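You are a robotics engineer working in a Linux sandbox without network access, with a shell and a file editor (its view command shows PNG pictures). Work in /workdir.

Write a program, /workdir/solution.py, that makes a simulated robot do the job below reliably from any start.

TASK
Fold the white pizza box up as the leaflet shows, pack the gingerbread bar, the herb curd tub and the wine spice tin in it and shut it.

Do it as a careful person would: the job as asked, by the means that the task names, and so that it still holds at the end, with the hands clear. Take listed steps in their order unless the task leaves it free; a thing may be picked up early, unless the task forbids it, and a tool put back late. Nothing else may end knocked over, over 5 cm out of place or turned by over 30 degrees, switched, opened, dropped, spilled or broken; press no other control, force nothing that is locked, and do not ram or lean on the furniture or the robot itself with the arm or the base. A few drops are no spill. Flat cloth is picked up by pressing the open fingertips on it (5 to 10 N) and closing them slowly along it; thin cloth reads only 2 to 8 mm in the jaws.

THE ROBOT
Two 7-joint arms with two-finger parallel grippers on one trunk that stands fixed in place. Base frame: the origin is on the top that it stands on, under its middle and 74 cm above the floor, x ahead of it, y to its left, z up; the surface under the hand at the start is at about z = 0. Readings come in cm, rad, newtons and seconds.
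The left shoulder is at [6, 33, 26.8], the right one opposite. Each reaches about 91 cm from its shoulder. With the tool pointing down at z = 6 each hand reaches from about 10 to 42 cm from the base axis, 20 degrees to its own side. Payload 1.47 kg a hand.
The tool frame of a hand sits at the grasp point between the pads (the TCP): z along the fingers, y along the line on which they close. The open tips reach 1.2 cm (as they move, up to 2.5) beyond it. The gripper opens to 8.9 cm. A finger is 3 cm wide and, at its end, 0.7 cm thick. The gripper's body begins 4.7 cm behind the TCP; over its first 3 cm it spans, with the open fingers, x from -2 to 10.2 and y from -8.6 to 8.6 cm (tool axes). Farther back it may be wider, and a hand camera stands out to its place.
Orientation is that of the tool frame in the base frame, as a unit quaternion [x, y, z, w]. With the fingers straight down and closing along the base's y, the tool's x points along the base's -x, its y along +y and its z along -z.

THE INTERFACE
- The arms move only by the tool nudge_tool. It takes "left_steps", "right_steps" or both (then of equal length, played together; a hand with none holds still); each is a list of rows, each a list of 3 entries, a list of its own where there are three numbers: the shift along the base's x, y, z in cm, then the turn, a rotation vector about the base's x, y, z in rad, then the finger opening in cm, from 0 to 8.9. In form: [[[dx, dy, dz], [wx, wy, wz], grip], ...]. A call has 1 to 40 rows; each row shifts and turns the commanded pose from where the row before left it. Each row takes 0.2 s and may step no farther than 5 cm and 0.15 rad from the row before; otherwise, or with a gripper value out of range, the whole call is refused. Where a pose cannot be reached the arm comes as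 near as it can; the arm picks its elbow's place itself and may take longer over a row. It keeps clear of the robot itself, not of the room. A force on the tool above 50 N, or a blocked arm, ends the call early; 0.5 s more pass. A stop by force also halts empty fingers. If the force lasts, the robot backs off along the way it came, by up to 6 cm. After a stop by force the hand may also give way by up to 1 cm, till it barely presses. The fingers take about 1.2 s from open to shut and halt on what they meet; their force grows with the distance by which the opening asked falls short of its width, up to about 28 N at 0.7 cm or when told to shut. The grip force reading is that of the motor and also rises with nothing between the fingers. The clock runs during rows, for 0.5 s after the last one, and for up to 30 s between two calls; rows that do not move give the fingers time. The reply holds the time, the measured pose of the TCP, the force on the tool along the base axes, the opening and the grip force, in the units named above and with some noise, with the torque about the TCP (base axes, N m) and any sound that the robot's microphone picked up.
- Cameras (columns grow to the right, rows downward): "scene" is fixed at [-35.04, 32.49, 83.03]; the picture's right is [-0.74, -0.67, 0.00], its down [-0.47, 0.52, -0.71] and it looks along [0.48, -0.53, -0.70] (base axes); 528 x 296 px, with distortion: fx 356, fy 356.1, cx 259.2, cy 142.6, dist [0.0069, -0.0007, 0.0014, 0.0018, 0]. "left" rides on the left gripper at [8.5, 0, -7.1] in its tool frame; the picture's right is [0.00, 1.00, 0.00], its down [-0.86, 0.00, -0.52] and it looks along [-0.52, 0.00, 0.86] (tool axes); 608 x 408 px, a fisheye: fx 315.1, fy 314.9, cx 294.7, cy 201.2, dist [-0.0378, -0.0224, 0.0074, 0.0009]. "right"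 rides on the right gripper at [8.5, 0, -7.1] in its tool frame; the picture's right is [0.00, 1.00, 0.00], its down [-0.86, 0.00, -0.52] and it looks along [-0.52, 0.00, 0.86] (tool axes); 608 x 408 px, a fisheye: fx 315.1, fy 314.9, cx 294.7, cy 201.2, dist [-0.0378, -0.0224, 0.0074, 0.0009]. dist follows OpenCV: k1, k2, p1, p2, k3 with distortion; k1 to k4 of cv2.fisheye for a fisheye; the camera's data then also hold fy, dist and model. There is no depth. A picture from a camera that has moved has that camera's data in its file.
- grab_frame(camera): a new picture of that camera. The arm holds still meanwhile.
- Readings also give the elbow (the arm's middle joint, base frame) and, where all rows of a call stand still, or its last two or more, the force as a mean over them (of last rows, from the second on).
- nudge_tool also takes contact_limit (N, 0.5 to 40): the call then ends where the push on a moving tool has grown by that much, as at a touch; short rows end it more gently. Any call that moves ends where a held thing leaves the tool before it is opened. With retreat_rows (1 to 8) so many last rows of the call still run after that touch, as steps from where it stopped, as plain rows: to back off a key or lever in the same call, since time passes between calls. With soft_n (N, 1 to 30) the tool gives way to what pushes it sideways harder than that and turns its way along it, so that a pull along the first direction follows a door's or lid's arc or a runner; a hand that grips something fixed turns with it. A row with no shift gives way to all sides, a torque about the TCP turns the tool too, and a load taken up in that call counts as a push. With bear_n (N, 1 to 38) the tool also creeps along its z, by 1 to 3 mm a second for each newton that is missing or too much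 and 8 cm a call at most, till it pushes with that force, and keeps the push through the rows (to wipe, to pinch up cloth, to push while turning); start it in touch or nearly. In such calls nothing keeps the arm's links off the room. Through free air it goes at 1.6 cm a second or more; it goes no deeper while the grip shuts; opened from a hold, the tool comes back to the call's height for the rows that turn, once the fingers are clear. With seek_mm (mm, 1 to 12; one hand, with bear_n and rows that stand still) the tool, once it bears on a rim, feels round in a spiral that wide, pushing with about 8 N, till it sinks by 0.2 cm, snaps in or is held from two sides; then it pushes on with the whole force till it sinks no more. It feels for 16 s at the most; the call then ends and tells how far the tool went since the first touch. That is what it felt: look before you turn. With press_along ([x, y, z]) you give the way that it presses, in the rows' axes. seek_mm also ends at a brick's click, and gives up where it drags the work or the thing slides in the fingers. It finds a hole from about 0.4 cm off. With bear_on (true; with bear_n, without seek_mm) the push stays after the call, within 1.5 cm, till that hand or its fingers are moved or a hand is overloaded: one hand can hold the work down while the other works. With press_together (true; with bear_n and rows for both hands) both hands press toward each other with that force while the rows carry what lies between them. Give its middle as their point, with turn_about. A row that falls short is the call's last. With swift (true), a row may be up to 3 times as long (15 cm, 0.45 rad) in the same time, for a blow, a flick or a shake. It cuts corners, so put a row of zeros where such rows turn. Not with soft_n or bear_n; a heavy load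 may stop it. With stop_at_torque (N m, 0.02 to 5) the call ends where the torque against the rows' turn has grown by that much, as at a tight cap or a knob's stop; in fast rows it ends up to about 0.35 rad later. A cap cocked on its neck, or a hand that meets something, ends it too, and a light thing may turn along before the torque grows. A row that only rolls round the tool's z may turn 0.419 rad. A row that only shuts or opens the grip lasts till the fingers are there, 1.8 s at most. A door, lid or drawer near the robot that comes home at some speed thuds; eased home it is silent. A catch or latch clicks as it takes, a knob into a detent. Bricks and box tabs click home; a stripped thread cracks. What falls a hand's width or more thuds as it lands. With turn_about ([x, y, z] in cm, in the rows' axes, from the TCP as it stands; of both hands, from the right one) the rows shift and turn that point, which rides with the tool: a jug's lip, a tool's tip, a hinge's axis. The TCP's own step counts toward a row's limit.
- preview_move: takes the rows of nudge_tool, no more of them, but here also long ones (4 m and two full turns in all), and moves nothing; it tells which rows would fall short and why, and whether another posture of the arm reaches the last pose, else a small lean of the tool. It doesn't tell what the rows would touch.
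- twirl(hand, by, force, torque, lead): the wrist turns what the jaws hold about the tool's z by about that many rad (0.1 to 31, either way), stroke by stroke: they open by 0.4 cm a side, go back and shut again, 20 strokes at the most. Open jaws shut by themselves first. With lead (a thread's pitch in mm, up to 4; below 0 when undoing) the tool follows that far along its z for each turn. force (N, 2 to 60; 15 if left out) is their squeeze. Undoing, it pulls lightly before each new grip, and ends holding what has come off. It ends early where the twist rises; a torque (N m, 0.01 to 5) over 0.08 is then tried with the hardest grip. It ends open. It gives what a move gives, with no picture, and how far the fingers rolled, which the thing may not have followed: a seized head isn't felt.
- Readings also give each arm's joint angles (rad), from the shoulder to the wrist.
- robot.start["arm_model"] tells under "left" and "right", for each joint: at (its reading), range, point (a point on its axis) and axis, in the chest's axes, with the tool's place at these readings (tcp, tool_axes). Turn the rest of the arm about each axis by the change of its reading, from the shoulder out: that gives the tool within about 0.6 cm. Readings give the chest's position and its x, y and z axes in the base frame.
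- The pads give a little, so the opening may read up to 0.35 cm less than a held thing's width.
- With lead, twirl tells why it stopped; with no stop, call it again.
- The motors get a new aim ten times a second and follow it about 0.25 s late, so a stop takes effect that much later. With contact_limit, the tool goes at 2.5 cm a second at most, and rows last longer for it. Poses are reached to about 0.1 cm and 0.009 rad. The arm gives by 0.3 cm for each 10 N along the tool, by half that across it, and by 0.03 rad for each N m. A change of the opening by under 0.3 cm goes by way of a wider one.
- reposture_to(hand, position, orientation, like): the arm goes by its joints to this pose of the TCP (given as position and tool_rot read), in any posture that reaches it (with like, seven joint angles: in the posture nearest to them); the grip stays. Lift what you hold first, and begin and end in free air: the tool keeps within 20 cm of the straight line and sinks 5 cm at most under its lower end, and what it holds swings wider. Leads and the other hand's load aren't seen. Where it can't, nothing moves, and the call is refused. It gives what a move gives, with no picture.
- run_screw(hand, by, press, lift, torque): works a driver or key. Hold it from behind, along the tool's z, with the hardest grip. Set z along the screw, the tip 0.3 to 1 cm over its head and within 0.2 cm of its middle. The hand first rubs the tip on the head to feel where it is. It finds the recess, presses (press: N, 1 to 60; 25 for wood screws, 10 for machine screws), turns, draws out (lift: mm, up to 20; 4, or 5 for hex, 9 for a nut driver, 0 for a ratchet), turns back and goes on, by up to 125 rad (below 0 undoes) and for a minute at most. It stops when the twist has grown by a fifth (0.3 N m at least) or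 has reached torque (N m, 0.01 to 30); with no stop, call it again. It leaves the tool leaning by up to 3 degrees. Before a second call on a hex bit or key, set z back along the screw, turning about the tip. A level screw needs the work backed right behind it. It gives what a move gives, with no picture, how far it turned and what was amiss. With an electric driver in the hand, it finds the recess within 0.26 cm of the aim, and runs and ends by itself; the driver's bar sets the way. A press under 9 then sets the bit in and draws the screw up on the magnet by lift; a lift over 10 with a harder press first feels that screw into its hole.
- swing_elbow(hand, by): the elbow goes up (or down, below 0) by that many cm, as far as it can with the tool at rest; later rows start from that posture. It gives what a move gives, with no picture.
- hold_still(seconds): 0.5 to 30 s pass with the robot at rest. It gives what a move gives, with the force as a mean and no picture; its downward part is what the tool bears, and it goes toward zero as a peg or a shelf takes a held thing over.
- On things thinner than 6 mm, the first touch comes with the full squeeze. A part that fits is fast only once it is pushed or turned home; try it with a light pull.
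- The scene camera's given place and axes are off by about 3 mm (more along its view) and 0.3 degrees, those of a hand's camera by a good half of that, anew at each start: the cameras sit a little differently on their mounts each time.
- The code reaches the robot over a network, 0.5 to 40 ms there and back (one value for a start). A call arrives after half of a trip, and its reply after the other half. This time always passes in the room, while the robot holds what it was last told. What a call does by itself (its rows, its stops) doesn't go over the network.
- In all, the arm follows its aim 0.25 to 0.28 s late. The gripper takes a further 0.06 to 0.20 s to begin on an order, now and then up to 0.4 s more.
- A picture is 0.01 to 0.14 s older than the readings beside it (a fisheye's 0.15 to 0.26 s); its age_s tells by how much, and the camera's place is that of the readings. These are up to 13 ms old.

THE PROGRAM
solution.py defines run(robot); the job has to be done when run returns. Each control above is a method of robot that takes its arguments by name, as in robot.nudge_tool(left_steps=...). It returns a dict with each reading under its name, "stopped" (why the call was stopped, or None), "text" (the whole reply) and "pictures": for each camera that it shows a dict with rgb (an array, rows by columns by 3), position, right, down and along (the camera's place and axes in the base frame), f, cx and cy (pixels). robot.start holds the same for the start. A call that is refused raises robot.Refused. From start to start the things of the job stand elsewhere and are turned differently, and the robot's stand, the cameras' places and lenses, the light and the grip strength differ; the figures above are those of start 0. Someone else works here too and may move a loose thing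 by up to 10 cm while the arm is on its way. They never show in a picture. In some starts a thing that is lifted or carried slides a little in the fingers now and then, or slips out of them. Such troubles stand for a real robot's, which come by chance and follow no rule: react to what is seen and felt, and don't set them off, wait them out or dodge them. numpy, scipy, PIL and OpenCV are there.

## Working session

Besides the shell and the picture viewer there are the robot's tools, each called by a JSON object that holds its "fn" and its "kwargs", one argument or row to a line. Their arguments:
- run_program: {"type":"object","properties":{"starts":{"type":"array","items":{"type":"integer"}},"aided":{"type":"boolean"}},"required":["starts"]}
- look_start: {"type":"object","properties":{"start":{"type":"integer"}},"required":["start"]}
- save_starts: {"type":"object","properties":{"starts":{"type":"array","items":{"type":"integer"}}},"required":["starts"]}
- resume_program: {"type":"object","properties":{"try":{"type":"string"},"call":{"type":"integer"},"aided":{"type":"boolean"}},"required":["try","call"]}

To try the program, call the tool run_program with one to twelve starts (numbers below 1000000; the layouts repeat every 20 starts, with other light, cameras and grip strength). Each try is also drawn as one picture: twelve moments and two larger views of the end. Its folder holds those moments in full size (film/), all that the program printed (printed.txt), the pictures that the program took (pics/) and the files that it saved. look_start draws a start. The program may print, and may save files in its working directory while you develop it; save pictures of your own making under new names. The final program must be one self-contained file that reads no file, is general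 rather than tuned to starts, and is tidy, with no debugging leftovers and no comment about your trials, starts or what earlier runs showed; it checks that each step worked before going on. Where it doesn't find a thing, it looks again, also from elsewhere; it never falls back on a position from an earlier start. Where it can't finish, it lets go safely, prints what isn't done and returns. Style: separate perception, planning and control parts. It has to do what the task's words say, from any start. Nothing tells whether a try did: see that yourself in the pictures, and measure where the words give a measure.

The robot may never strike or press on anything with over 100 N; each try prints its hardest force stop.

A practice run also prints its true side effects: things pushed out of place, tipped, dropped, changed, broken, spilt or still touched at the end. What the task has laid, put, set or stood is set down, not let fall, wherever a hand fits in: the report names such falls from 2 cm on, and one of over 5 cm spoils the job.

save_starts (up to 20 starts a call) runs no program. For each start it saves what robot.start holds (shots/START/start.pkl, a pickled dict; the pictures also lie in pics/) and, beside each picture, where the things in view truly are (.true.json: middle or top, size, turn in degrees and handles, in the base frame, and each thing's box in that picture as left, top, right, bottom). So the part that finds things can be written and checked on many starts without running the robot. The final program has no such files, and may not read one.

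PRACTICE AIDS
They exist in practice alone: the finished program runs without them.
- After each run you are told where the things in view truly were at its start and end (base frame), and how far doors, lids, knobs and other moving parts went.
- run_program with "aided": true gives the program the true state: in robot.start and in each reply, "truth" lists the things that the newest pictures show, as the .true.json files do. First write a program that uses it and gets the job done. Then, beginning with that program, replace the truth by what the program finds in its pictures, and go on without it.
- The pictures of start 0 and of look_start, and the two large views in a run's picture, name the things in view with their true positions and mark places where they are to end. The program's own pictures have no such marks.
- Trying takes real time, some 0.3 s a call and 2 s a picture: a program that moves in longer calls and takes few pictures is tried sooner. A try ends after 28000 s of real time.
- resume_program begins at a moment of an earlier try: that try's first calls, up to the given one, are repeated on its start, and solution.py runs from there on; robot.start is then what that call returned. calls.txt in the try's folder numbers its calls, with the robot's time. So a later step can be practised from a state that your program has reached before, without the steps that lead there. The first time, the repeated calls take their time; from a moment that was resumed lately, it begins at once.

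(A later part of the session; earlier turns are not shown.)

{"fn": "run_program", "kwargs": {
  "starts": [31,35,36,39,20,21,22,23,25,28,33,29],
  "aided": true
}}

```text
start 31: the program ran to its end; ended at 1319 s after 743 calls; force stops 0; side effects: none; picture: runs/072_start31/film.png
truly, at the start (base frame, cm): white pizza box middle [18.3, -12.9, 0.2], turned 165.0 degrees; gingerbread bar middle [13.7, -58.9, 1.0], turned 37.0 degrees; white pizza box inside top [18.2, -13.1, 0.3], turned 165.0 degrees; herb curd tub middle [24.3, 19.4, 1.3], turned 50.0 degrees; wine spice tin middle [7.1, 9.4, 1.1], turned 8.0 degrees; leaflet middle [45.9, -15.6, 13.3], turned -98.0 degrees; white pizza box left front ear middle [31.4, -4.7, 0.2], turned to -0.0 degrees (shut 90.0, open 0.0); white pizza box left side middle [28.5, -15.6, 0.2], turned to 0.0 degrees (shut 90.0, open 0.0); white pizza box left lid wing middle [22.0, -36.6, 0.2], turned to 0.0 degrees (shut 90.0, open 0.0); white pizza box wall top middle [21.8, 0.4, 0.2], turned to -0.0 degrees (shut 90.0, open 0.0); white pizza box inner wall middle [22.5, 3.0, 0.2], turned to 0.0 degrees (shut 90.0, open 0.0); white pizza box front wall middle [21.1, -2.2, 0.2], turned to -0.0 degrees (shut 90.0, open 0.0); white pizza box left back ear middle [25.7, -26.3, 0.2], turned to 0.0 degrees (shut 90.0, open 0.0); white pizza box lid middle [12.8, -33.9, 0.2], turned to 0.0 degrees (shut 90.0, open 0.0); white pizza box lid flap middle [10.2, -43.6, 0.2], turned to 0.0 degrees (shut 90.0, open 0.0); white pizza box back wall middle [15.5, -23.6, 0.2], turned to -0.0 degrees (shut 90.0, open 0.0)
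truly, at the end (base frame, cm): white pizza box inside top [26.2, 2.5, 0.3], turned -180.0 degrees; white pizza box wall top middle [26.2, 11.0, 5.0], turned to 81.5 degrees (shut 90.0, open 0.0); white pizza box front wall middle [26.1, 11.3, 2.6], turned to 89.5 degrees (shut 90.0, open 0.0); white pizza box inner wall middle [26.2, 10.6, 2.7], turned to 97.5 degrees (shut 90.0, open 0.0); white pizza box lid middle [26.2, 2.2, 4.6], turned to 92.1 degrees (shut 90.0, open 0.0); white pizza box back wall middle [26.2, -6.0, 2.6], turned to 90.2 degrees (shut 90.0, open 0.0); leaflet middle [46.0, -15.7, 13.3], turned -98.0 degrees; white pizza box right lid wing middle [18.4, 2.4, 2.8], turned to 87.8 degrees (shut 90.0, open 0.0); white pizza box left side middle [34.3, 2.7, 2.6], turned to 89.9 degrees (shut 90.0, open 0.0); white pizza box right side middle [18.0, 2.6, 2.6], turned to 89.5 degrees (shut 90.0, open 0.0)
truly, parts that move: white pizza box left front ear turns from 90 (shut) to 0 (open) degrees: -0 at the start, -78.8 to 159.6 on the way, 89.6 at the end; white pizza box left side turns from 90 (shut) to 0 (open) degrees: 0 at the start, 0 to 161.2 on the way, 89.9 at the end; white pizza box left lid wing turns from 90 (shut) to 0 (open) degrees: 0 at the start, 0 to 123.7 on the way, 87.8 at the end; white pizza box wall top turns from 90 (shut) to 0 (open) degrees: -0 at the start, -0 to 97.2 on the way, 81.5 at the end; white pizza box inner wall turns from 90 (shut) to 0 (open) degrees: 0 at the start, 0 to 107 on the way, 97.5 at the end; white pizza box front wall turns from 90 (shut) to 0 (open) degrees: -0 at the start, -0 to 90.8 on the way, 89.5 at the end; white pizza box left back ear turns from 90 (shut) to 0 (open) degrees: 0 at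 the start, -78.9 to 162.2 on the way, 89.7 at the end; white pizza box lid turns from 90 (shut) to 0 (open) degrees: 0 at the start, -1.5 to 92.1 on the way, 92.1 at the end

start 35: the program ran to its end; ended at 1442 s after 802 calls; force stops 0; side effects: none; picture: runs/072_start35/film.png
truly, at the start (base frame, cm): white pizza box middle [12.1, -15.9, 0.2], turned -177.0 degrees; gingerbread bar middle [24.1, -55.1, 1.0], turned 142.0 degrees; white pizza box inside top [12.1, -16.1, 0.3], turned -177.0 degrees; herb curd tub middle [24.0, 20.5, 1.3], turned 103.0 degrees; wine spice tin middle [23.3, 12.0, 1.1], turned -163.0 degrees; leaflet middle [42.8, -24.2, 13.3], turned -85.0 degrees; white pizza box left lid wing middle [22.8, -37.3, 0.2], turned to 0.0 degrees (shut 90.0, open 0.0); white pizza box left front ear middle [22.0, -4.1, 0.2], turned to -0.0 degrees (shut 90.0, open 0.0); white pizza box lid flap middle [13.9, -47.6, 0.2], turned to 0.0 degrees (shut 90.0, open 0.0); white pizza box left side middle [22.6, -15.3, 0.2], turned to 0.0 degrees (shut 90.0, open 0.0); white pizza box lid middle [13.3, -37.5, 0.2], turned to 0.0 degrees (shut 90.0, open 0.0); white pizza box left back ear middle [23.2, -26.3, 0.2], turned to 0.0 degrees (shut 90.0, open 0.0); white pizza box front wall middle [11.4, -4.8, 0.2], turned to -0.0 degrees (shut 90.0, open 0.0); white pizza box wall top middle [11.3, -2.1, 0.2], turned to -0.0 degrees (shut 90.0, open 0.0); white pizza box inner wall middle [11.1, 0.6, 0.2], turned to 0.0 degrees (shut 90.0, open 0.0); white pizza box back wall middle [12.7, -26.9, 0.2], turned to -0.0 degrees (shut 90.0, open 0.0)
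truly, at the end (base frame, cm): white pizza box wall top middle [28.8, 32.1, 5.0], turned to 82.1 degrees (shut 90.0, open 0.0); white pizza box lid flap middle [29.0, 31.4, 3.2], turned to 89.1 degrees (shut 90.0, open 0.0); white pizza box back wall middle [33.3, 15.6, 2.6], turned to 88.6 degrees (shut 90.0, open 0.0); white pizza box front wall middle [28.7, 32.4, 2.6], turned to 89.4 degrees (shut 90.0, open 0.0); white pizza box inner wall middle [28.9, 31.7, 2.7], turned to 96.9 degrees (shut 90.0, open 0.0); white pizza box lid middle [31.1, 23.5, 5.0], turned to 90.7 degrees (shut 90.0, open 0.0); white pizza box right lid wing middle [23.5, 21.7, 3.2], turned to 87.6 degrees (shut 90.0, open 0.0); white pizza box left side middle [38.9, 26.2, 2.6], turned to 89.5 degrees (shut 90.0, open 0.0); white pizza box right side middle [23.1, 21.9, 2.6], turned to 89.1 degrees (shut 90.0, open 0.0); leaflet middle [42.9, -24.3, 13.3], turned -85.0 degrees
truly, parts that move: white pizza box left lid wing turns from 90 (shut) to 0 (open) degrees: 0 at the start, 0 to 125.4 on the way, 87.6 at the end; white pizza box left front ear turns from 90 (shut) to 0 (open) degrees: -0 at the start, -78.9 to 167.5 on the way, 89.6 at the end; white pizza box lid flap turns from 90 (shut) to 0 (open) degrees: 0 at the start, -11.5 to 129.5 on the way, 89.1 at the end; white pizza box left side turns from 90 (shut) to 0 (open) degrees: 0 at the start, 0 to 161.2 on the way, 89.5 at the end; white pizza box lid turns from 90 (shut) to 0 (open) degrees: 0 at the start, -1.5 to 90.7 on the way, 90.7 at the end; white pizza box left back ear turns from 90 (shut) to 0 (open) degrees: 0 at the start, -78.8 to 160.1 on the way, 89.5 at the end; white pizza box front wall turns from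 90 (shut) to 0 (open) degrees: -0 at the start, -0 to 90.6 on the way, 89.4 at the end; white pizza box wall top turns from 90 (shut) to 0 (open) degrees: -0 at the start, -0.2 to 96.9 on the way, 82.1 at the end
Could not lift the right side, as the load slipped out of the fingers.

start 36: the program ran to its end; ended at 1509 s after 841 calls; force stops 0; side effects: none; picture: runs/072_start36/film.png
truly, at the start (base frame, cm): white pizza box middle [14.2, 15.1, 0.2], turned 163.0 degrees; gingerbread bar middle [16.2, -23.5, 1.0], turned 6.0 degrees; white pizza box inside top [14.2, 14.9, 0.3], turned 163.0 degrees; herb curd tub middle [38.8, 29.7, 1.3], turned -42.0 degrees; wine spice tin middle [29.7, 45.0, 1.1], turned 87.0 degrees; leaflet middle [43.5, 0.2, 13.3], turned -103.0 degrees; white pizza box left side middle [24.3, 12.0, 0.2], turned to 0.0 degrees (shut 90.0, open 0.0); white pizza box left front ear middle [27.6, 22.7, 0.2], turned to -0.0 degrees (shut 90.0, open 0.0); white pizza box left back ear middle [21.1, 1.4, 0.2], turned to 0.0 degrees (shut 90.0, open 0.0); white pizza box inner wall middle [19.0, 30.8, 0.2], turned to 0.0 degrees (shut 90.0, open 0.0); white pizza box front wall middle [17.4, 25.7, 0.2], turned to -0.0 degrees (shut 90.0, open 0.0); white pizza box left lid wing middle [17.0, -8.7, 0.2], turned to 0.0 degrees (shut 90.0, open 0.0); white pizza box wall top middle [18.2, 28.3, 0.2], turned to -0.0 degrees (shut 90.0, open 0.0); white pizza box back wall middle [11.0, 4.5, 0.2], turned to -0.0 degrees (shut 90.0, open 0.0)
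truly, at the end (base frame, cm): leaflet middle [43.5, 0.2, 13.3], turned -103.0 degrees; white pizza box wall top middle [24.3, 22.3, 5.0], turned to 82.6 degrees (shut 90.0, open 0.0); white pizza box lid middle [25.1, 13.5, 5.1], turned to 89.3 degrees (shut 90.0, open 0.0); white pizza box lid flap middle [24.4, 21.6, 3.2], turned to 90.7 degrees (shut 90.0, open 0.0); white pizza box front wall middle [24.3, 22.6, 2.6], turned to 89.4 degrees (shut 90.0, open 0.0); white pizza box back wall middle [25.9, 5.3, 2.6], turned to 89.9 degrees (shut 90.0, open 0.0); white pizza box inner wall middle [24.4, 21.9, 2.7], turned to 96.4 degrees (shut 90.0, open 0.0); white pizza box left side middle [33.2, 14.7, 2.6], turned to 89.5 degrees (shut 90.0, open 0.0); white pizza box right lid wing middle [17.4, 13.1, 3.2], turned to 87.6 degrees (shut 90.0, open 0.0); white pizza box right side middle [16.9, 13.2, 2.6], turned to 89.1 degrees (shut 90.0, open 0.0)
truly, parts that move: white pizza box left side turns from 90 (shut) to 0 (open) degrees: 0 at the start, 0 to 160.4 on the way, 89.5 at the end; white pizza box left front ear turns from 90 (shut) to 0 (open) degrees: -0 at the start, -76.5 to 170.5 on the way, 89.6 at the end; white pizza box left back ear turns from 90 (shut) to 0 (open) degrees: 0 at the start, -76.4 to 163.5 on the way, 89.5 at the end; white pizza box inner wall turns from 90 (shut) to 0 (open) degrees: 0 at the start, 0 to 108.8 on the way, 96.4 at the end; white pizza box front wall turns from 90 (shut) to 0 (open) degrees: -0 at the start, -0 to 90.7 on the way, 89.4 at the end; white pizza box left lid wing turns from 90 (shut) to 0 (open) degrees: 0 at the start, 0 to 124.8 on the way, 87.6 at the end; white pizza box wall top turns from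 90 (shut) to 0 (open) degrees: -0 at the start, -0 to 97.3 on the way, 82.6 at the end; white pizza box back wall turns from 90 (shut) to 0 (open) degrees: -0 at the start, -2.7 to 90.5 on the way, 89.9 at the end
Could not pack the gingerbread bar, as the fingers did not close on the gingerbread bar.

start 39: the program ran to its end; ended at 1229 s after 709 calls; force stops 0; side effects: none; picture: runs/072_start39/film.png
truly, at the start (base frame, cm): white pizza box middle [18.1, -10.5, 0.2], turned -172.0 degrees; gingerbread bar middle [17.8, -55.7, 1.0], turned -16.0 degrees; white pizza box inside top [18.1, -10.6, 0.3], turned -172.0 degrees; herb curd tub middle [15.7, 18.2, 1.3], turned -135.0 degrees; wine spice tin middle [38.1, 0.9, 1.1], turned 35.0 degrees; leaflet middle [44.3, -27.0, 13.3], turned -97.0 degrees; white pizza box left side middle [28.5, -9.0, 0.2], turned to 0.0 degrees (shut 90.0, open 0.0); white pizza box left front ear middle [27.0, 2.1, 0.2], turned to -0.0 degrees (shut 90.0, open 0.0); white pizza box left back ear middle [30.0, -19.9, 0.2], turned to 0.0 degrees (shut 90.0, open 0.0); white pizza box lid flap middle [22.4, -41.9, 0.2], turned to 0.0 degrees (shut 90.0, open 0.0); white pizza box left lid wing middle [30.6, -30.9, 0.2], turned to 0.0 degrees (shut 90.0, open 0.0); white pizza box front wall middle [16.5, 0.5, 0.2], turned to -0.0 degrees (shut 90.0, open 0.0); white pizza box wall top middle [16.2, 3.2, 0.2], turned to -0.0 degrees (shut 90.0, open 0.0); white pizza box inner wall middle [15.8, 5.9, 0.2], turned to 0.0 degrees (shut 90.0, open 0.0); white pizza box lid middle [21.0, -31.9, 0.2], turned to 0.0 degrees (shut 90.0, open 0.0)
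truly, at the end (base frame, cm): white pizza box inside top [33.1, 19.8, 0.3], turned -76.0 degrees; white pizza box lid middle [33.5, 19.9, 5.0], turned to 90.8 degrees (shut 90.0, open 0.0); white pizza box left lid wing middle [31.3, 27.4, 3.1], turned to 87.8 degrees (shut 90.0, open 0.0); white pizza box right lid wing middle [35.0, 12.3, 3.1], turned to 87.6 degrees (shut 90.0, open 0.0); white pizza box wall top middle [24.8, 17.7, 5.0], turned to 82.2 degrees (shut 90.0, open 0.0); white pizza box left side middle [30.9, 27.7, 2.6], turned to 89.7 degrees (shut 90.0, open 0.0); white pizza box right side middle [34.9, 11.8, 2.6], turned to 89.1 degrees (shut 90.0, open 0.0); white pizza box lid flap middle [25.5, 17.9, 3.1], turned to 89.1 degrees (shut 90.0, open 0.0); white pizza box inner wall middle [25.2, 17.8, 2.7], turned to 96.9 degrees (shut 90.0, open 0.0); white pizza box back wall middle [41.3, 21.9, 2.6], turned to 88.9 degrees (shut 90.0, open 0.0); white pizza box front wall middle [24.5, 17.7, 2.6], turned to 89.4 degrees (shut 90.0, open 0.0)
truly, parts that move: white pizza box left side turns from 90 (shut) to 0 (open) degrees: 0 at the start, 0 to 161.1 on the way, 89.7 at the end; white pizza box left front ear turns from 90 (shut) to 0 (open) degrees: -0 at the start, -78.9 to 158.3 on the way, 89.6 at the end; white pizza box left back ear turns from 90 (shut) to 0 (open) degrees: 0 at the start, -78.9 to 157.7 on the way, 89.5 at the end; white pizza box lid flap turns from 90 (shut) to 0 (open) degrees: 0 at the start, -11.1 to 125.7 on the way, 89.1 at the end; white pizza box left lid wing turns from 90 (shut) to 0 (open) degrees: 0 at the start, 0 to 124.4 on the way, 87.8 at the end; white pizza box front wall turns from 90 (shut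) to 0 (open) degrees: -0 at the start, -0 to 90.6 on the way, 89.4 at the end; white pizza box wall top turns from 90 (shut) to 0 (open) degrees: -0 at the start, -0 to 97.4 on the way, 82.2 at the end; white pizza box inner wall turns from 90 (shut) to 0 (open) degrees: 0 at the start, 0 to 106.2 on the way, 96.9 at the end
Could not lift the right side, as the fingers did not close on the herb curd tub.

start 20: the program ran to its end; ended at 1226 s after 708 calls; force stops 0; side effects: none; picture: runs/072_start20/film.png
truly, at the start (base frame, cm): white pizza box middle [21.6, -17.9, 0.2], turned -179.0 degrees; gingerbread bar middle [10.4, -58.5, 1.0], turned 172.0 degrees; white pizza box inside top [21.6, -18.1, 0.3], turned -179.0 degrees; herb curd tub middle [17.3, 21.0, 1.3], turned 82.0 degrees; wine spice tin middle [40.4, 10.4, 1.1], turned -72.0 degrees; white pizza box left lid wing middle [31.7, -39.7, 0.2], turned to 0.0 degrees (shut 90.0, open 0.0); white pizza box lid middle [22.1, -39.6, 0.2], turned to 0.0 degrees (shut 90.0, open 0.0); white pizza box lid flap middle [22.3, -49.6, 0.2], turned to 0.0 degrees (shut 90.0, open 0.0); white pizza box left back ear middle [32.4, -28.7, 0.2], turned to 0.0 degrees (shut 90.0, open 0.0); white pizza box back wall middle [21.9, -29.0, 0.2], turned to -0.0 degrees (shut 90.0, open 0.0); white pizza box right lid wing middle [12.5, -40.1, 0.2], turned to 0.0 degrees (shut 90.0, open 0.0); leaflet middle [48.0, -22.8, 13.3], turned -86.0 degrees; white pizza box right back ear middle [11.3, -29.2, 0.2], turned to 0.0 degrees (shut 90.0, open 0.0); white pizza box left side middle [32.2, -17.7, 0.2], turned to 0.0 degrees (shut 90.0, open 0.0); white pizza box left front ear middle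 [31.9, -6.5, 0.2], turned to -0.0 degrees (shut 90.0, open 0.0); white pizza box right side middle [11.0, -18.2, 0.2], turned to 0.0 degrees (shut 90.0, open 0.0)
truly, at the end (base frame, cm): white pizza box wall top middle [26.1, 10.8, 5.0], turned to 82.1 degrees (shut 90.0, open 0.0); white pizza box lid flap middle [26.1, 10.1, 3.1], turned to 90.5 degrees (shut 90.0, open 0.0); white pizza box front wall middle [26.1, 11.2, 2.6], turned to 89.5 degrees (shut 90.0, open 0.0); white pizza box inner wall middle [26.1, 10.4, 2.7], turned to 97.0 degrees (shut 90.0, open 0.0); white pizza box lid middle [26.1, 2.0, 5.0], turned to 89.7 degrees (shut 90.0, open 0.0); white pizza box back wall middle [26.0, -6.2, 2.6], turned to 90.0 degrees (shut 90.0, open 0.0); white pizza box right lid wing middle [18.3, 2.4, 3.1], turned to 87.7 degrees (shut 90.0, open 0.0); white pizza box left side middle [34.2, 2.4, 2.6], turned to 89.8 degrees (shut 90.0, open 0.0); white pizza box right side middle [17.9, 2.5, 2.6], turned to 89.3 degrees (shut 90.0, open 0.0); leaflet middle [48.0, -22.8, 13.3], turned -86.0 degrees
truly, parts that move: white pizza box left lid wing turns from 90 (shut) to 0 (open) degrees: 0 at the start, 0 to 123.9 on the way, 87.7 at the end; white pizza box lid turns from 90 (shut) to 0 (open) degrees: 0 at the start, -1.8 to 89.7 on the way, 89.7 at the end; white pizza box lid flap turns from 90 (shut) to 0 (open) degrees: 0 at the start, -9.5 to 128 on the way, 90.5 at the end; white pizza box left back ear turns from 90 (shut) to 0 (open) degrees: 0 at the start, -78.8 to 164.5 on the way, 89.7 at the end; white pizza box back wall turns from 90 (shut) to 0 (open) degrees: -0 at the start, -2.1 to 90.5 on the way, 90 at the end; white pizza box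 right lid wing turns from 90 (shut) to 0 (open) degrees: 0 at the start, 0 to 124.6 on the way, 87.7 at the end; white pizza box right back ear turns from 90 (shut) to 0 (open) degrees: 0 at the start, -78.9 to 163.3 on the way, 89.6 at the end; white pizza box left side turns from 90 (shut) to 0 (open) degrees: 0 at the start, 0 to 161.2 on the way, 89.8 at the end

start 21: the program ran to its end; ended at 1352 s after 793 calls; force stops 0; side effects: none; picture: runs/072_start21/film.png
truly, at the start (base frame, cm): white pizza box middle [16.6, -8.4, 0.2], turned -174.0 degrees; gingerbread bar middle [33.4, -47.8, 1.0], turned 51.0 degrees; white pizza box inside top [16.7, -8.6, 0.3], turned -174.0 degrees; herb curd tub middle [19.0, 18.1, 1.3], turned 158.0 degrees; wine spice tin middle [33.4, 19.9, 1.1], turned -19.0 degrees; leaflet middle [49.8, -11.4, 13.3], turned -93.0 degrees; white pizza box left lid wing middle [28.4, -29.2, 0.2], turned to 0.0 degrees (shut 90.0, open 0.0); white pizza box left back ear middle [28.3, -18.2, 0.2], turned to 0.0 degrees (shut 90.0, open 0.0); white pizza box left front ear middle [26.0, 3.9, 0.2], turned to -0.0 degrees (shut 90.0, open 0.0); white pizza box lid flap middle [19.9, -39.9, 0.2], turned to 0.0 degrees (shut 90.0, open 0.0); white pizza box lid middle [18.9, -29.9, 0.2], turned to 0.0 degrees (shut 90.0, open 0.0); white pizza box left side middle [27.1, -7.3, 0.2], turned to 0.0 degrees (shut 90.0, open 0.0); white pizza box back wall middle [17.8, -19.4, 0.2], turned to -0.0 degrees (shut 90.0, open 0.0); white pizza box front wall middle [15.5, 2.6, 0.2], turned to -0.0 degrees (shut 90.0, open 0.0); white pizza box wall top middle [15.2, 5.4, 0.2], turned to -0.0 degrees (shut 90.0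, open 0.0); white pizza box inner wall middle [14.9, 8.0, 0.2], turned to 0.0 degrees (shut 90.0, open 0.0)
truly, at the end (base frame, cm): white pizza box wall top middle [28.6, 7.4, 5.0], turned to 78.1 degrees (shut 90.0, open 0.0); white pizza box lid flap middle [28.5, 6.7, 3.2], turned to 90.8 degrees (shut 90.0, open 0.0); white pizza box front wall middle [28.7, 7.7, 2.6], turned to 89.5 degrees (shut 90.0, open 0.0); white pizza box inner wall middle [28.5, 7.1, 2.7], turned to 100.8 degrees (shut 90.0, open 0.0); white pizza box lid middle [26.9, -1.3, 5.0], turned to 89.3 degrees (shut 90.0, open 0.0); white pizza box back wall middle [25.4, -9.3, 2.6], turned to 90.0 degrees (shut 90.0, open 0.0); leaflet middle [49.8, -11.4, 13.3], turned -93.0 degrees; white pizza box right lid wing middle [19.4, 0.5, 3.2], turned to 87.9 degrees (shut 90.0, open 0.0); white pizza box right side middle [19.0, 0.7, 2.6], turned to 90.3 degrees (shut 90.0, open 0.0); white pizza box left side middle [35.1, -2.3, 2.6], turned to 89.3 degrees (shut 90.0, open 0.0)
truly, parts that move: white pizza box left lid wing turns from 90 (shut) to 0 (open) degrees: 0 at the start, 0 to 125.1 on the way, 87.6 at the end; white pizza box left back ear turns from 90 (shut) to 0 (open) degrees: 0 at the start, -78.4 to 161.2 on the way, 89.7 at the end; white pizza box left front ear turns from 90 (shut) to 0 (open) degrees: -0 at the start, -78.4 to 160.7 on the way, 89.6 at the end; white pizza box lid flap turns from 90 (shut) to 0 (open) degrees: 0 at the start, -8.7 to 132.2 on the way, 90.8 at the end; white pizza box lid turns from 90 (shut) to 0 (open) degrees: 0 at the start, -1.5 to 89.3 on the way, 89.3 at the end; white pizza box left side turns from 90 (shut) to 0 (open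) degrees: 0 at the start, 0 to 161 on the way, 89.3 at the end; white pizza box back wall turns from 90 (shut) to 0 (open) degrees: -0 at the start, -2.6 to 90.6 on the way, 90 at the end; white pizza box front wall turns from 90 (shut) to 0 (open) degrees: -0 at the start, -0 to 90.6 on the way, 89.5 at the end
Could not fold in the left wing, as the fingers did not close on the card.

start 22: the program ran to its end; ended at 1415 s after 800 calls; force stops 0; side effects: none; picture: runs/072_start22/film.png
truly, at the start (base frame, cm): white pizza box middle [17.8, -14.2, 0.2], turned 142.0 degrees; gingerbread bar middle [11.6, -58.3, 1.0], turned -127.0 degrees; white pizza box inside top [17.7, -14.3, 0.3], turned 142.0 degrees; herb curd tub middle [2.7, 11.5, 1.3], turned 141.0 degrees; wine spice tin middle [28.0, 12.2, 1.1], turned 5.0 degrees; leaflet middle [46.0, -11.0, 13.3], turned -96.0 degrees; white pizza box left front ear middle [33.0, -11.7, 0.2], turned to -0.0 degrees (shut 90.0, open 0.0); white pizza box inner wall middle [27.9, -1.1, 0.2], turned to 0.0 degrees (shut 90.0, open 0.0); white pizza box wall top middle [26.3, -3.3, 0.2], turned to -0.0 degrees (shut 90.0, open 0.0); white pizza box front wall middle [24.6, -5.4, 0.2], turned to -0.0 degrees (shut 90.0, open 0.0); white pizza box left side middle [26.1, -20.6, 0.2], turned to 0.0 degrees (shut 90.0, open 0.0); white pizza box left back ear middle [19.4, -29.3, 0.2], turned to 0.0 degrees (shut 90.0, open 0.0); white pizza box right front ear middle [16.3, 1.2, 0.2], turned to -0.0 degrees (shut 90.0, open 0.0); white pizza box left lid wing middle [11.9, -37.4, 0.2], turned to 0.0 degrees (shut 90.0, open 0.0); white pizza box right side middle [9.4, -7.7, 0.2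], turned to 0.0 degrees (shut 90.0, open 0.0)
truly, at the end (base frame, cm): white pizza box inside top [26.4, 14.9, 0.3], turned -178.0 degrees; white pizza box wall top middle [26.1, 23.4, 5.0], turned to 81.6 degrees (shut 90.0, open 0.0); white pizza box front wall middle [26.0, 23.7, 2.6], turned to 89.5 degrees (shut 90.0, open 0.0); white pizza box inner wall middle [26.1, 23.0, 2.7], turned to 97.5 degrees (shut 90.0, open 0.0); white pizza box back wall middle [26.7, 6.4, 2.6], turned to 90.3 degrees (shut 90.0, open 0.0); white pizza box lid middle [26.4, 14.6, 4.7], turned to 91.5 degrees (shut 90.0, open 0.0); white pizza box right side middle [18.2, 14.7, 2.6], turned to 89.4 degrees (shut 90.0, open 0.0); leaflet middle [46.0, -11.0, 13.3], turned -96.0 degrees; white pizza box left side middle [34.5, 15.4, 2.6], turned to 89.5 degrees (shut 90.0, open 0.0)
truly, parts that move: white pizza box left front ear turns from 90 (shut) to 0 (open) degrees: -0 at the start, -78.8 to 163.8 on the way, 89.6 at the end; white pizza box inner wall turns from 90 (shut) to 0 (open) degrees: 0 at the start, 0 to 107.5 on the way, 97.5 at the end; white pizza box wall top turns from 90 (shut) to 0 (open) degrees: -0 at the start, -0 to 97 on the way, 81.6 at the end; white pizza box front wall turns from 90 (shut) to 0 (open) degrees: -0 at the start, -0.1 to 90.6 on the way, 89.5 at the end; white pizza box left side turns from 90 (shut) to 0 (open) degrees: 0 at the start, 0 to 161.3 on the way, 89.5 at the end; white pizza box left back ear turns from 90 (shut) to 0 (open) degrees: 0 at the start, -78.8 to 161.7 on the way, 89.8 at the end; white pizza box right front ear turns from 90 (shut) to 0 (open) degrees: -0 at the start, -78.5 to 161.3 on the way, 89.6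 at the end; white pizza box left lid wing turns from 90 (shut) to 0 (open) degrees: 0 at the start, 0 to 125.7 on the way, 87.8 at the end
Stopped, as tucking the lid in does not succeed. Not done: tucking the lid in, pressing the lid shut.

start 23: the program ran to its end; ended at 1128 s after 627 calls; force stops 0; side effects: none; picture: runs/072_start23/film.png
truly, at the start (base frame, cm): white pizza box middle [15.5, 2.5, 0.2], turned 175.0 degrees; gingerbread bar middle [37.1, -32.1, 1.0], turned 88.0 degrees; white pizza box inside top [15.4, 2.3, 0.3], turned 175.0 degrees; herb curd tub middle [19.5, 32.9, 1.3], turned 161.0 degrees; wine spice tin middle [31.3, 21.9, 1.1], turned -53.0 degrees; leaflet middle [49.0, 5.0, 13.3], turned -87.0 degrees; white pizza box left back ear middle [25.0, -9.3, 0.2], turned to 0.0 degrees (shut 90.0, open 0.0); white pizza box left front ear middle [26.9, 12.8, 0.2], turned to -0.0 degrees (shut 90.0, open 0.0); white pizza box left side middle [26.0, 1.6, 0.2], turned to 0.0 degrees (shut 90.0, open 0.0); white pizza box left lid wing middle [23.2, -20.1, 0.2], turned to 0.0 degrees (shut 90.0, open 0.0); white pizza box inner wall middle [16.8, 19.0, 0.2], turned to 0.0 degrees (shut 90.0, open 0.0); white pizza box wall top middle [16.6, 16.3, 0.2], turned to -0.0 degrees (shut 90.0, open 0.0); white pizza box front wall middle [16.4, 13.6, 0.2], turned to -0.0 degrees (shut 90.0, open 0.0); white pizza box back wall middle [14.5, -8.5, 0.2], turned to -0.0 degrees (shut 90.0, open 0.0); white pizza box lid middle [13.7, -19.0, 0.2], turned to 0.0 degrees (shut 90.0, open 0.0)
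truly, at the end (base frame, cm): white pizza box wall top middle [28.9, 6.3, 5.0], turned to 81.7 degrees (shut 90.0, open 0.0); white pizza box lid flap middle [28.8, 5.6, 3.4], turned to 91.7 degrees (shut 90.0, open 0.0); white pizza box back wall middle [25.1, -10.3, 2.6], turned to 90.3 degrees (shut 90.0, open 0.0); white pizza box front wall middle [29.0, 6.6, 2.6], turned to 89.5 degrees (shut 90.0, open 0.0); white pizza box lid middle [26.9, -2.3, 5.2], turned to 88.3 degrees (shut 90.0, open 0.0); leaflet middle [49.0, 5.0, 13.3], turned -87.0 degrees; white pizza box right lid wing middle [19.4, -0.2, 3.3], turned to 87.6 degrees (shut 90.0, open 0.0); white pizza box left side middle [35.0, -3.7, 2.6], turned to 89.5 degrees (shut 90.0, open 0.0); white pizza box right side middle [19.1, 0.0, 2.6], turned to 89.0 degrees (shut 90.0, open 0.0)
truly, parts that move: white pizza box left back ear turns from 90 (shut) to 0 (open) degrees: 0 at the start, -77.9 to 162.1 on the way, 89.3 at the end; white pizza box left front ear turns from 90 (shut) to 0 (open) degrees: -0 at the start, -77.9 to 163.2 on the way, 89.6 at the end; white pizza box left side turns from 90 (shut) to 0 (open) degrees: 0 at the start, 0 to 160.8 on the way, 89.5 at the end; white pizza box left lid wing turns from 90 (shut) to 0 (open) degrees: 0 at the start, 0 to 124 on the way, 87.7 at the end; white pizza box inner wall turns from 90 (shut) to 0 (open) degrees: 0 at the start, 0 to 109.1 on the way, 97.4 at the end; white pizza box wall top turns from 90 (shut) to 0 (open) degrees: -0 at the start, -0 to 97.1 on the way, 81.7 at the end; white pizza box front wall turns from 90 (shut) to 0 (open) degrees: -0 at the start, -0 to 90.6 on the way, 89.5 at the end; white pizza box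 back wall turns from 90 (shut) to 0 (open) degrees: -0 at the start, -2.7 to 90.5 on the way, 90.3 at the end

start 25: the program ran to its end; ended at 1320 s after 756 calls; force stops 1, the hardest at 50 N; side effects: none; picture: runs/072_start25/film.png
truly, at the start (base frame, cm): white pizza box middle [20.0, -6.4, 0.2], turned 177.0 degrees; gingerbread bar middle [27.7, -54.2, 1.0], turned -88.0 degrees; white pizza box inside top [20.0, -6.5, 0.3], turned 177.0 degrees; herb curd tub middle [-0.4, 14.7, 1.3], turned 71.0 degrees; wine spice tin middle [19.2, 34.8, 1.1], turned 53.0 degrees; leaflet middle [44.9, -22.3, 13.3], turned -83.0 degrees; white pizza box left lid wing middle [28.4, -28.8, 0.2], turned to 0.0 degrees (shut 90.0, open 0.0); white pizza box left back ear middle [30.0, -17.9, 0.2], turned to 0.0 degrees (shut 90.0, open 0.0); white pizza box left front ear middle [31.2, 4.3, 0.2], turned to 0.0 degrees (shut 90.0, open 0.0); white pizza box left side middle [30.6, -6.9, 0.2], turned to -0.0 degrees (shut 90.0, open 0.0); white pizza box lid middle [18.9, -27.9, 0.2], turned to -0.0 degrees (shut 90.0, open 0.0); white pizza box lid flap middle [18.3, -38.0, 0.2], turned to 0.0 degrees (shut 90.0, open 0.0); white pizza box front wall middle [20.6, 4.7, 0.2], turned to 0.0 degrees (shut 90.0, open 0.0); white pizza box wall top middle [20.8, 7.4, 0.2], turned to 0.0 degrees (shut 90.0, open 0.0); white pizza box inner wall middle [20.9, 10.1, 0.2], turned to 0.0 degrees (shut 90.0, open 0.0); white pizza box back wall middle [19.4, -17.4, 0.2], turned to -0.0 degrees (shut 90.0, open 0.0)
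truly, at the end (base frame, cm): white pizza box lid middle [29.2, 18.3, 5.1], turned to 91.1 degrees (shut 90.0, open 0.0); white pizza box left lid wing middle [27.1, 25.8, 3.2], turned to 87.6 degrees (shut 90.0, open 0.0); white pizza box right lid wing middle [30.5, 10.7, 3.2], turned to 88.1 degrees (shut 90.0, open 0.0); white pizza box wall top middle [20.4, 16.4, 5.0], turned to 81.3 degrees (shut 90.0, open 0.0); white pizza box right side middle [30.3, 10.3, 2.6], turned to 91.2 degrees (shut 90.0, open 0.0); white pizza box left side middle [26.7, 26.2, 2.6], turned to 89.1 degrees (shut 90.0, open 0.0); white pizza box lid flap middle [21.1, 16.5, 3.2], turned to 88.6 degrees (shut 90.0, open 0.0); white pizza box inner wall middle [20.7, 16.4, 2.7], turned to 97.8 degrees (shut 90.0, open 0.0); white pizza box front wall middle [20.1, 16.3, 2.6], turned to 89.5 degrees (shut 90.0, open 0.0); white pizza box back wall middle [37.0, 20.1, 2.6], turned to 88.1 degrees (shut 90.0, open 0.0); leaflet middle [44.9, -22.3, 13.3], turned -83.0 degrees
truly, parts that move: white pizza box left lid wing turns from 90 (shut) to 0 (open) degrees: 0 at the start, 0 to 124 on the way, 87.6 at the end; white pizza box left back ear turns from 90 (shut) to 0 (open) degrees: 0 at the start, -78.8 to 159 on the way, 90.2 at the end; white pizza box left front ear turns from 90 (shut) to 0 (open) degrees: 0 at the start, -78.9 to 161 on the way, 89.6 at the end; white pizza box left side turns from 90 (shut) to 0 (open) degrees: -0 at the start, -0 to 161.2 on the way, 89.1 at the end; white pizza box lid turns from 90 (shut) to 0 (open) degrees: -0 at the start, -1.5 to 91.1 on the way, 91.1 at the end; white pizza box lid flap turns from 90 (shut) to 0 (open) degrees: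 0 at the start, -9.5 to 132.2 on the way, 88.6 at the end; white pizza box front wall turns from 90 (shut) to 0 (open) degrees: 0 at the start, -0.1 to 90.6 on the way, 89.5 at the end; white pizza box wall top turns from 90 (shut) to 0 (open) degrees: 0 at the start, 0 to 97.2 on the way, 81.3 at the end
Could not lift the left side, as stopped (right hand): the force on the tool passed its limit at 50 N (the readings are from after the stop); the commanded pose is now the measured one.
Could not pack the wine spice tin, as the wine spice tin has been moved.

start 28: the program ran to its end; ended at 1449 s after 817 calls; force stops 1, the hardest at 50 N; side effects: none; picture: runs/072_start28/film.png
truly, at the start (base frame, cm): white pizza box middle [10.6, -14.9, 0.2], turned -175.0 degrees; gingerbread bar middle [16.3, -57.2, 1.0], turned -49.0 degrees; white pizza box inside top [10.6, -15.1, 0.3], turned -175.0 degrees; herb curd tub middle [24.3, 17.0, 1.3], turned -111.0 degrees; wine spice tin middle [29.6, 6.4, 1.1], turned -75.0 degrees; leaflet middle [40.6, -24.4, 13.3], turned -94.0 degrees; white pizza box left front ear middle [20.2, -2.8, 0.2], turned to -0.0 degrees (shut 90.0, open 0.0); white pizza box left side middle [21.1, -14.1, 0.2], turned to 0.0 degrees (shut 90.0, open 0.0); white pizza box left back ear middle [22.0, -25.0, 0.2], turned to 0.0 degrees (shut 90.0, open 0.0); white pizza box front wall middle [9.7, -3.9, 0.2], turned to -0.0 degrees (shut 90.0, open 0.0); white pizza box wall top middle [9.5, -1.2, 0.2], turned to -0.0 degrees (shut 90.0, open 0.0); white pizza box inner wall middle [9.2, 1.5, 0.2], turned to 0.0 degrees (shut 90.0, open 0.0); white pizza box left lid wing middle [21.9, -36.0, 0.2],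 turned to 0.0 degrees (shut 90.0, open 0.0)
truly, at the end (base frame, cm): white pizza box wall top middle [28.8, 31.5, 5.0], turned to 81.9 degrees (shut 90.0, open 0.0); white pizza box back wall middle [33.1, 14.9, 2.6], turned to 89.1 degrees (shut 90.0, open 0.0); white pizza box lid flap middle [29.0, 30.7, 3.2], turned to 89.6 degrees (shut 90.0, open 0.0); white pizza box front wall middle [28.8, 31.8, 2.6], turned to 89.5 degrees (shut 90.0, open 0.0); white pizza box inner wall middle [28.9, 31.1, 2.7], turned to 97.2 degrees (shut 90.0, open 0.0); white pizza box lid middle [31.1, 22.8, 5.0], turned to 90.3 degrees (shut 90.0, open 0.0); leaflet middle [39.9, -25.4, 13.3], turned -92.0 degrees; white pizza box right side middle [23.0, 21.3, 2.6], turned to 89.1 degrees (shut 90.0, open 0.0); white pizza box left side middle [38.8, 25.4, 2.6], turned to 89.8 degrees (shut 90.0, open 0.0)
truly, parts that move: white pizza box left front ear turns from 90 (shut) to 0 (open) degrees: -0 at the start, -78.8 to 160 on the way, 89.6 at the end; white pizza box left side turns from 90 (shut) to 0 (open) degrees: 0 at the start, 0 to 161.2 on the way, 89.8 at the end; white pizza box left back ear turns from 90 (shut) to 0 (open) degrees: 0 at the start, -78.8 to 164.5 on the way, 89.5 at the end; white pizza box front wall turns from 90 (shut) to 0 (open) degrees: -0 at the start, -0.1 to 90.7 on the way, 89.5 at the end; white pizza box wall top turns from 90 (shut) to 0 (open) degrees: -0 at the start, -0.2 to 97.4 on the way, 81.9 at the end; white pizza box inner wall turns from 90 (shut) to 0 (open) degrees: 0 at the start, 0 to 108.3 on the way, 97.2 at the end; white pizza box left lid wing turns from 90 (shut) to 0 (open) degrees: 0 at the start, 0 to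 123.8 on the way, 87.7 at the end; white pizza box back wall turns from 90 (shut) to 0 (open) degrees: -0 at the start, -2.7 to 90.5 on the way, 89.1 at the end
Could not fold up the left side, as stopped in row 4 (right hand): the force on the tool passed its limit at 50 N (the readings are from after the stop); the commanded pose is now the measured one.

start 33: the program ran to its end; ended at 1505 s after 854 calls; force stops 0; side effects: none; picture: runs/072_start33/film.png
truly, at the start (base frame, cm): white pizza box middle [19.1, 12.8, 0.2], turned -178.0 degrees; gingerbread bar middle [31.0, -40.8, 1.0], turned -171.0 degrees; white pizza box inside top [19.1, 12.7, 0.3], turned -178.0 degrees; herb curd tub middle [17.6, 39.7, 1.3], turned 80.0 degrees; wine spice tin middle [44.2, 28.0, 1.1], turned -83.0 degrees; leaflet middle [46.5, -6.1, 13.3], turned -85.0 degrees; white pizza box left back ear middle [29.9, 2.1, 0.2], turned to 0.0 degrees (shut 90.0, open 0.0); white pizza box left lid wing middle [29.2, -8.9, 0.2], turned to 0.0 degrees (shut 90.0, open 0.0); white pizza box left side middle [29.7, 13.1, 0.2], turned to 0.0 degrees (shut 90.0, open 0.0); white pizza box left front ear middle [29.3, 24.3, 0.2], turned to -0.0 degrees (shut 90.0, open 0.0); white pizza box inner wall middle [18.7, 29.3, 0.2], turned to 0.0 degrees (shut 90.0, open 0.0); white pizza box wall top middle [18.7, 26.6, 0.2], turned to -0.0 degrees (shut 90.0, open 0.0); white pizza box back wall middle [19.4, 1.8, 0.2], turned to -0.0 degrees (shut 90.0, open 0.0); white pizza box front wall middle [18.8, 23.9, 0.2], turned to -0.0 degrees (shut 90.0, open 0.0); white pizza box lid middle [19.7, -8.8, 0.2], turned to 0.0 degrees (shut 90.0, open 0.0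); white pizza box lid flap middle [19.9, -18.9, 0.2], turned to 0.0 degrees (shut 90.0, open 0.0)
truly, at the end (base frame, cm): white pizza box inside top [25.0, 12.0, 0.3], turned -177.0 degrees; white pizza box wall top middle [24.6, 20.5, 5.0], turned to 84.3 degrees (shut 90.0, open 0.0); white pizza box front wall middle [24.5, 20.8, 2.6], turned to 89.4 degrees (shut 90.0, open 0.0); white pizza box inner wall middle [24.6, 20.1, 2.7], turned to 94.8 degrees (shut 90.0, open 0.0); white pizza box lid middle [25.1, 11.7, 4.6], turned to 91.9 degrees (shut 90.0, open 0.0); white pizza box back wall middle [25.5, 3.5, 2.6], turned to 90.5 degrees (shut 90.0, open 0.0); leaflet middle [46.5, -6.1, 13.3], turned -85.0 degrees; white pizza box left side middle [33.2, 12.6, 2.6], turned to 89.8 degrees (shut 90.0, open 0.0); white pizza box right side middle [16.9, 11.7, 2.6], turned to 89.7 degrees (shut 90.0, open 0.0)
truly, parts that move: white pizza box left back ear turns from 90 (shut) to 0 (open) degrees: 0 at the start, -78.9 to 161.9 on the way, 90 at the end; white pizza box left lid wing turns from 90 (shut) to 0 (open) degrees: 0 at the start, 0 to 124.2 on the way, 87.8 at the end; white pizza box left side turns from 90 (shut) to 0 (open) degrees: 0 at the start, 0 to 161.3 on the way, 89.8 at the end; white pizza box left front ear turns from 90 (shut) to 0 (open) degrees: -0 at the start, -78.9 to 160.2 on the way, 89.6 at the end; white pizza box inner wall turns from 90 (shut) to 0 (open) degrees: 0 at the start, 0 to 107.5 on the way, 94.8 at the end; white pizza box wall top turns from 90 (shut) to 0 (open) degrees: -0 at the start, -0 to 97.1 on the way, 84.3 at the end; white pizza box back wall turns from 90 (shut) to 0 (open) degrees: -0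 at the start, -0 to 90.5 on the way, 90.5 at the end; white pizza box front wall turns from 90 (shut) to 0 (open) degrees: -0 at the start, -0 to 90.6 on the way, 89.4 at the end
Could not pack the herb curd tub, as an arm could not reach its pose.
Stopped, as tucking the lid in does not succeed. Not done: tucking the lid in, pressing the lid shut.

start 29: the program ran to its end; ended at 1320 s after 730 calls; force stops 0; side effects: none; picture: runs/072_start29/film.png
truly, at the start (base frame, cm): white pizza box middle [15.9, -10.3, 0.2], turned -172.0 degrees; gingerbread bar middle [3.0, -48.8, 1.0], turned -140.0 degrees; white pizza box inside top [15.9, -10.5, 0.3], turned -172.0 degrees; herb curd tub middle [0.4, 10.0, 1.3], turned 58.0 degrees; wine spice tin middle [19.6, 19.0, 1.1], turned 92.0 degrees; leaflet middle [42.3, -13.8, 13.3], turned -91.0 degrees; white pizza box left side middle [26.3, -8.9, 0.2], turned to 0.0 degrees (shut 90.0, open 0.0); white pizza box left front ear middle [24.9, 2.2, 0.2], turned to -0.0 degrees (shut 90.0, open 0.0); white pizza box left back ear middle [27.8, -19.8, 0.2], turned to 0.0 degrees (shut 90.0, open 0.0); white pizza box front wall middle [14.4, 0.7, 0.2], turned to -0.0 degrees (shut 90.0, open 0.0); white pizza box wall top middle [14.1, 3.4, 0.2], turned to -0.0 degrees (shut 90.0, open 0.0); white pizza box back wall middle [17.3, -21.3, 0.2], turned to -0.0 degrees (shut 90.0, open 0.0); white pizza box left lid wing middle [28.2, -30.8, 0.2], turned to 0.0 degrees (shut 90.0, open 0.0); white pizza box inner wall middle [13.7, 6.1, 0.2], turned to 0.0 degrees (shut 90.0, open 0.0); white pizza box lid flap middle [20.0, -41.7, 0.2], turned to 0.0 degrees (shut 90.0, open 0.0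); white pizza box lid middle [18.7, -31.7, 0.2], turned to 0.0 degrees (shut 90.0, open 0.0)
truly, at the end (base frame, cm): white pizza box inside top [30.8, 30.9, 0.3], turned -148.0 degrees; white pizza box wall top middle [26.2, 38.2, 5.0], turned to 82.2 degrees (shut 90.0, open 0.0); white pizza box lid flap middle [26.6, 37.6, 3.2], turned to 91.3 degrees (shut 90.0, open 0.0); white pizza box front wall middle [26.1, 38.4, 2.6], turned to 89.4 degrees (shut 90.0, open 0.0); white pizza box inner wall middle [26.4, 37.8, 2.7], turned to 96.9 degrees (shut 90.0, open 0.0); white pizza box right lid wing middle [24.1, 26.8, 3.2], turned to 87.7 degrees (shut 90.0, open 0.0); white pizza box lid middle [30.9, 30.7, 5.0], turned to 88.9 degrees (shut 90.0, open 0.0); white pizza box right side middle [23.7, 26.7, 2.6], turned to 89.5 degrees (shut 90.0, open 0.0); white pizza box back wall middle [35.3, 23.8, 2.6], turned to 90.5 degrees (shut 90.0, open 0.0); white pizza box left lid wing middle [37.3, 35.1, 3.2], turned to 87.7 degrees (shut 90.0, open 0.0); white pizza box left side middle [37.6, 35.4, 2.6], turned to 89.4 degrees (shut 90.0, open 0.0); leaflet middle [42.3, -13.8, 13.3], turned -91.0 degrees
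truly, parts that move: white pizza box left side turns from 90 (shut) to 0 (open) degrees: 0 at the start, 0 to 161 on the way, 89.4 at the end; white pizza box left front ear turns from 90 (shut) to 0 (open) degrees: -0 at the start, -78.6 to 159.8 on the way, 89.6 at the end; white pizza box left back ear turns from 90 (shut) to 0 (open) degrees: 0 at the start, -78.6 to 158.8 on the way, 90 at the end; white pizza box front wall turns from 90 (shut) to 0 (open) degrees: -0 at the start, -0.1 to 90.6 on the way, 89.4 at the end; white pizza box wall top turns from 90 (shut) to 0 (open) degrees: -0 at the start, -0 to 96.9 on the way, 82.2 at the end; white pizza box back wall turns from 90 (shut) to 0 (open) degrees: -0 at the start, -0 to 90.5 on the way, 90.5 at the end; white pizza box left lid wing turns from 90 (shut) to 0 (open) degrees: 0 at the start, 0 to 125.8 on the way, 87.7 at the end; white pizza box inner wall turns from 90 (shut) to 0 (open) degrees: 0 at the start, 0 to 107.3 on the way, 96.9 at the end
Could not pack the gingerbread bar, as the fingers did not close on the gingerbread bar.
```

```bash
cd /workdir; cat dev/lg.sh; dev/lg.sh 072 | grep -E "^07|!!|END|c[1-9][0-9]\.|NOT" | cut -c1-260 | head -80
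```

```text
#!/bin/bash
# compact log: one line per step
for r in /workdir/runs/$1*; do basename $r; python3 - $r/log.txt <<'P'
import sys,re
o=''
for l in open(sys.argv[1]):
    l=re.sub(r' +',' ',l.strip()); n,_,t=l.partition(' '); t=t.replace('[ ','[').replace(' ]',']')
    if t.startswith('=='): o+='\n'+n+' '+re.sub(r' t\d+$','',t[3:]).replace(' the','').replace('fold in ','').replace('fold ','')[:22]+':'
    elif t.startswith('saw'):
        t=re.sub(r'^saw \[[^]]*\]','',t); t=re.sub(r' err \[-?0\.[0-4]? -?0\.[0-4]? -?0\.\d?\]','',t)
        t=re.sub(r' \w+=(-?\d+)\((-?\d+)\??\)',lambda m:(' '+m[0].split('=')[0].strip()+m[2]) if abs(int(m[1])-int(m[2]))<7 else m[0],t); o+=t
    elif t.startswith('STOP'): pass
    elif t.startswith('slide'): o+=' >'+re.sub(r'slide (\w):\w+ (\w:\w+ )?to ','',t).replace('. ',' ')
    elif t.startswith('carry'): o+=' '+re.sub(r'carry \w+ (\w+ )?(bar|tub|tin)','carry',t).split(' err')[0].replace('. ',' ')
    else: o+=' '+re.sub(r'Could not .*?, as ','X ',t).split('; the commanded')[0].split(' (the readings')[0].split('Not done')[0][:130]
print(o)
P
done
072_start20
#692 press lid shut: BW90 Ld90 END cpu 217 real 1605 FW=90 WT=82 IW=97 BW=90 Ld=90 F=90 LS=90 RS=89 RW=88
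072_start21
#431 left wing: >[22 -4 270.] c0.5+0.3 confirm [0.7 0.4 0.5] q0.34 !! X the fingers did not close on the card. BW29 Ld12 LW0 NOT felt right
#664 lower lid with its win: >[26 0 165.] c0.0+1.8 err [0. -0.5 0.5] moved [0.5 4.8 -0.5] BW=39(32) Ld=18(27) F56 NOT felt right
#741 tuck in flap: BW90 Ld86 F93 NOT felt right
#777 press lid shut: BW90 Ld89 END cpu 211 real 1690 FW=90 WT=78 IW=101 BW=90 Ld=89 F=91 LS=89 RS=90 RW=88
072_start22
#780 tuck in flap: BW90 Ld92 F=66(89) !! Stopped, as tucking the lid in does not succeed.  END cpu 208 real 1753 FW=90 WT=82 IW=98 BW=90 Ld=92 LS=90 RS=89
072_start23
#612 press lid shut: BW=103(90) Ld=76(88) END cpu 177 real 1485 FW=90 WT=82 BW=90 Ld=88 F=92 LS=90 RS=89 RW=88
072_start25
#13 lift left side: >[20 4 165.] c2.1+0.5 moved [0.3 -1.5 3.8] !! X stopped (right hand): the force on the tool passed its limit at 50 N NOT felt right
#519 pack gingerbread bar: >[34 20 285.] c0.3+0.0 carry right 180 12 c27.8 [27.8 -54.5] to [38.3 21.3 285.] true [27.7 -54.2 -88.] at [-0.2 4.6 -179.]
#598 pack wine spice tin: >[32 12 300.] c0.0+1.3 !! X the wine spice tin has been moved. >[34 20 285.] c0.0+1.3 carry right 330 12 c3.4 [18.8 36.3] to [30.7 22.6 285.2] true [18.4 36.6 65.] at [-3.4 -2.4 -285.2]
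#679 lower lid with its win: moved [-3.6 -1.1 0.2] BW34 Ld30 F56 NOT felt right
#741 press lid shut: BW88 Ld91 END cpu 204 real 1623 FW=90 WT=81 IW=98 BW=88 Ld=91 F=89 LS=89 LW=88 RS=91 RW=88
072_start28
#60 up left side: >[12 -12 165.] c3.9+3.6 !! X stopped in row 4 (right hand): the force on the tool passed its limit at 50 N moved [0. 0.6 -2.8] NOT felt right
#802 press lid shut: BW89 Ld90 END cpu 223 real 1738 FW=90 WT=82 IW=97 BW=89 Ld=90 F=90 LS=90 RS=89
072_start29
#527 pack gingerbread bar: carry right 0 -24 c34.3 [2.4 -49.3] to [30 18 180.] true [3 -48.8 -140.] moved [-0.9 0.8 -3.8] carry left 0 12 c2.8 [30.5 18.2] to [17.5 -7.6 341.] true [30.1 17.9 -1.] !! X the fingers did not close on the gingerbread bar. carry lef
#715 press lid shut: BW90 Ld89 END cpu 231 real 1618 FW=89 WT=82 IW=97 BW=90 Ld=89 F=91 LS=89 LW=88 RS=90 RW=88
072_start31
#666 tuck in flap: BW89 Ld86 F=70(93) NOT felt right
#727 press lid shut: BW90 Ld92 F=103(88) END cpu 210 real 1695 FW=90 WT=82 IW=98 BW=90 Ld=92 LS=90 RS=90 RW=88
072_start33
#542 pack herb curd tub: carry right 330 24 c3.8 [18.2 39.5] to [13.5 -15.1 449.5] true [17.6 39.7 80.] !! X an arm could not reach its pose. >[24 8 180.] c1.1+1.5 carry right 150 -24 c3.7 [18.3 39.5] to [20.9 10.1 180.] true [17.7 40 80.] at [2.9 -2.5 -180.2]
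#657 lower lid with its win: >[24 12 180.] c0.0+4.9 cast R:WingPeg L:WingPeg c4.3 moved [-0.3 1.8 -2.] BW32 Ld26 F57 NOT felt right
#834 tuck in flap: BW90 Ld92 F=65(88) !! Stopped, as tucking the lid in does not succeed.  END cpu 207 real 1728 FW=89 WT=84 IW=95 BW=90 Ld=92 LS=90 RS=90
072_start35
#57 up left side: >[12 -12 165.] c5.0+3.6 moved [1.5 -1.1 5.5] cast L:SideFold R:Press c25.3 >[12 -12 165.] c3.7+3.6 moved [1. -0.7 3.8] cast L:SideFold R:Press c24.5 >[12 -12 165.] c3.6+3.6 moved [0.8 -0.6 3.] cast L:SideFold R:Press c24.3 >[12 -12 165.] c3.5
#154 lift right side: >[24 16 165.] c4.7+2.6 ['wine spice tin', 'herb curd tub'] carry left 315 12 c1.9 [23.5 11.8] to [54 32 225.] true [23.3 12 -163.] >[24 16 165.] c2.7+0.6 ['herb curd tub'] carry left 330 24 c1.3 [24.4 20.3] to [44 32 315.] true [24 20.5 1
#663 pack gingerbread bar: carry right 180 24 c11.5 [24.6 -55.6] to [33.1 15.5 195.] true [24.1 -55.1 142.] confirm [0.4 0.3 0.8] q0.27 at [0.3 4.6 -180.]
#787 press lid shut: BW89 Ld91 END cpu 239 real 1761 FW=89 WT=82 IW=97 BW=89 Ld=91 F=89 LS=90 RS=89 RW=88
072_start36
#304 left back ear: >[22 16 165.] c1.4+3.3 route left c20.5 REFUSED reposture_to it found no way there; nothing moved LS86 LBE83
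#639 pack gingerbread bar: carry left 0 24 c4.3 [32.2 -41.3] to [20.9 15.7 269.] true [32 -41.8 90.] !! X the fingers did not close on the gingerbread bar. err [0.3 -0.1 -1.2] carry right 0 24 c3.6 [38.7 -46.1] to [20.9 15.7 448.8] true [38.6 -47 91.] at [0.1 
#785 lower lid with its win: cast R:WingPeg L:WingPeg c19.8 moved [0.8 1.8 4.] BW88 Ld59 F58
#826 press lid shut: BW90 Ld89 END cpu 220 real 1702 FW=89 WT=83 IW=96 BW=90 Ld=89 F=91 LS=90 RS=89 RW=88
072_start39
#84 lift right side: >[30 12 150.] c2.3+3.2 ['herb curd tub'] carry right 330 24 c2.3 [16.1 17.8] to [42 36 270.] true [15.7 18.2 -135.] !! X the fingers did not close on the herb curd tub. NOT felt right
#694 press lid shut: BW89 Ld91 END cpu 193 real 1558 FW=89 WT=82 IW=97 BW=89 Ld=91 F=89 LS=90 LW=88 RS=89 RW=88
```

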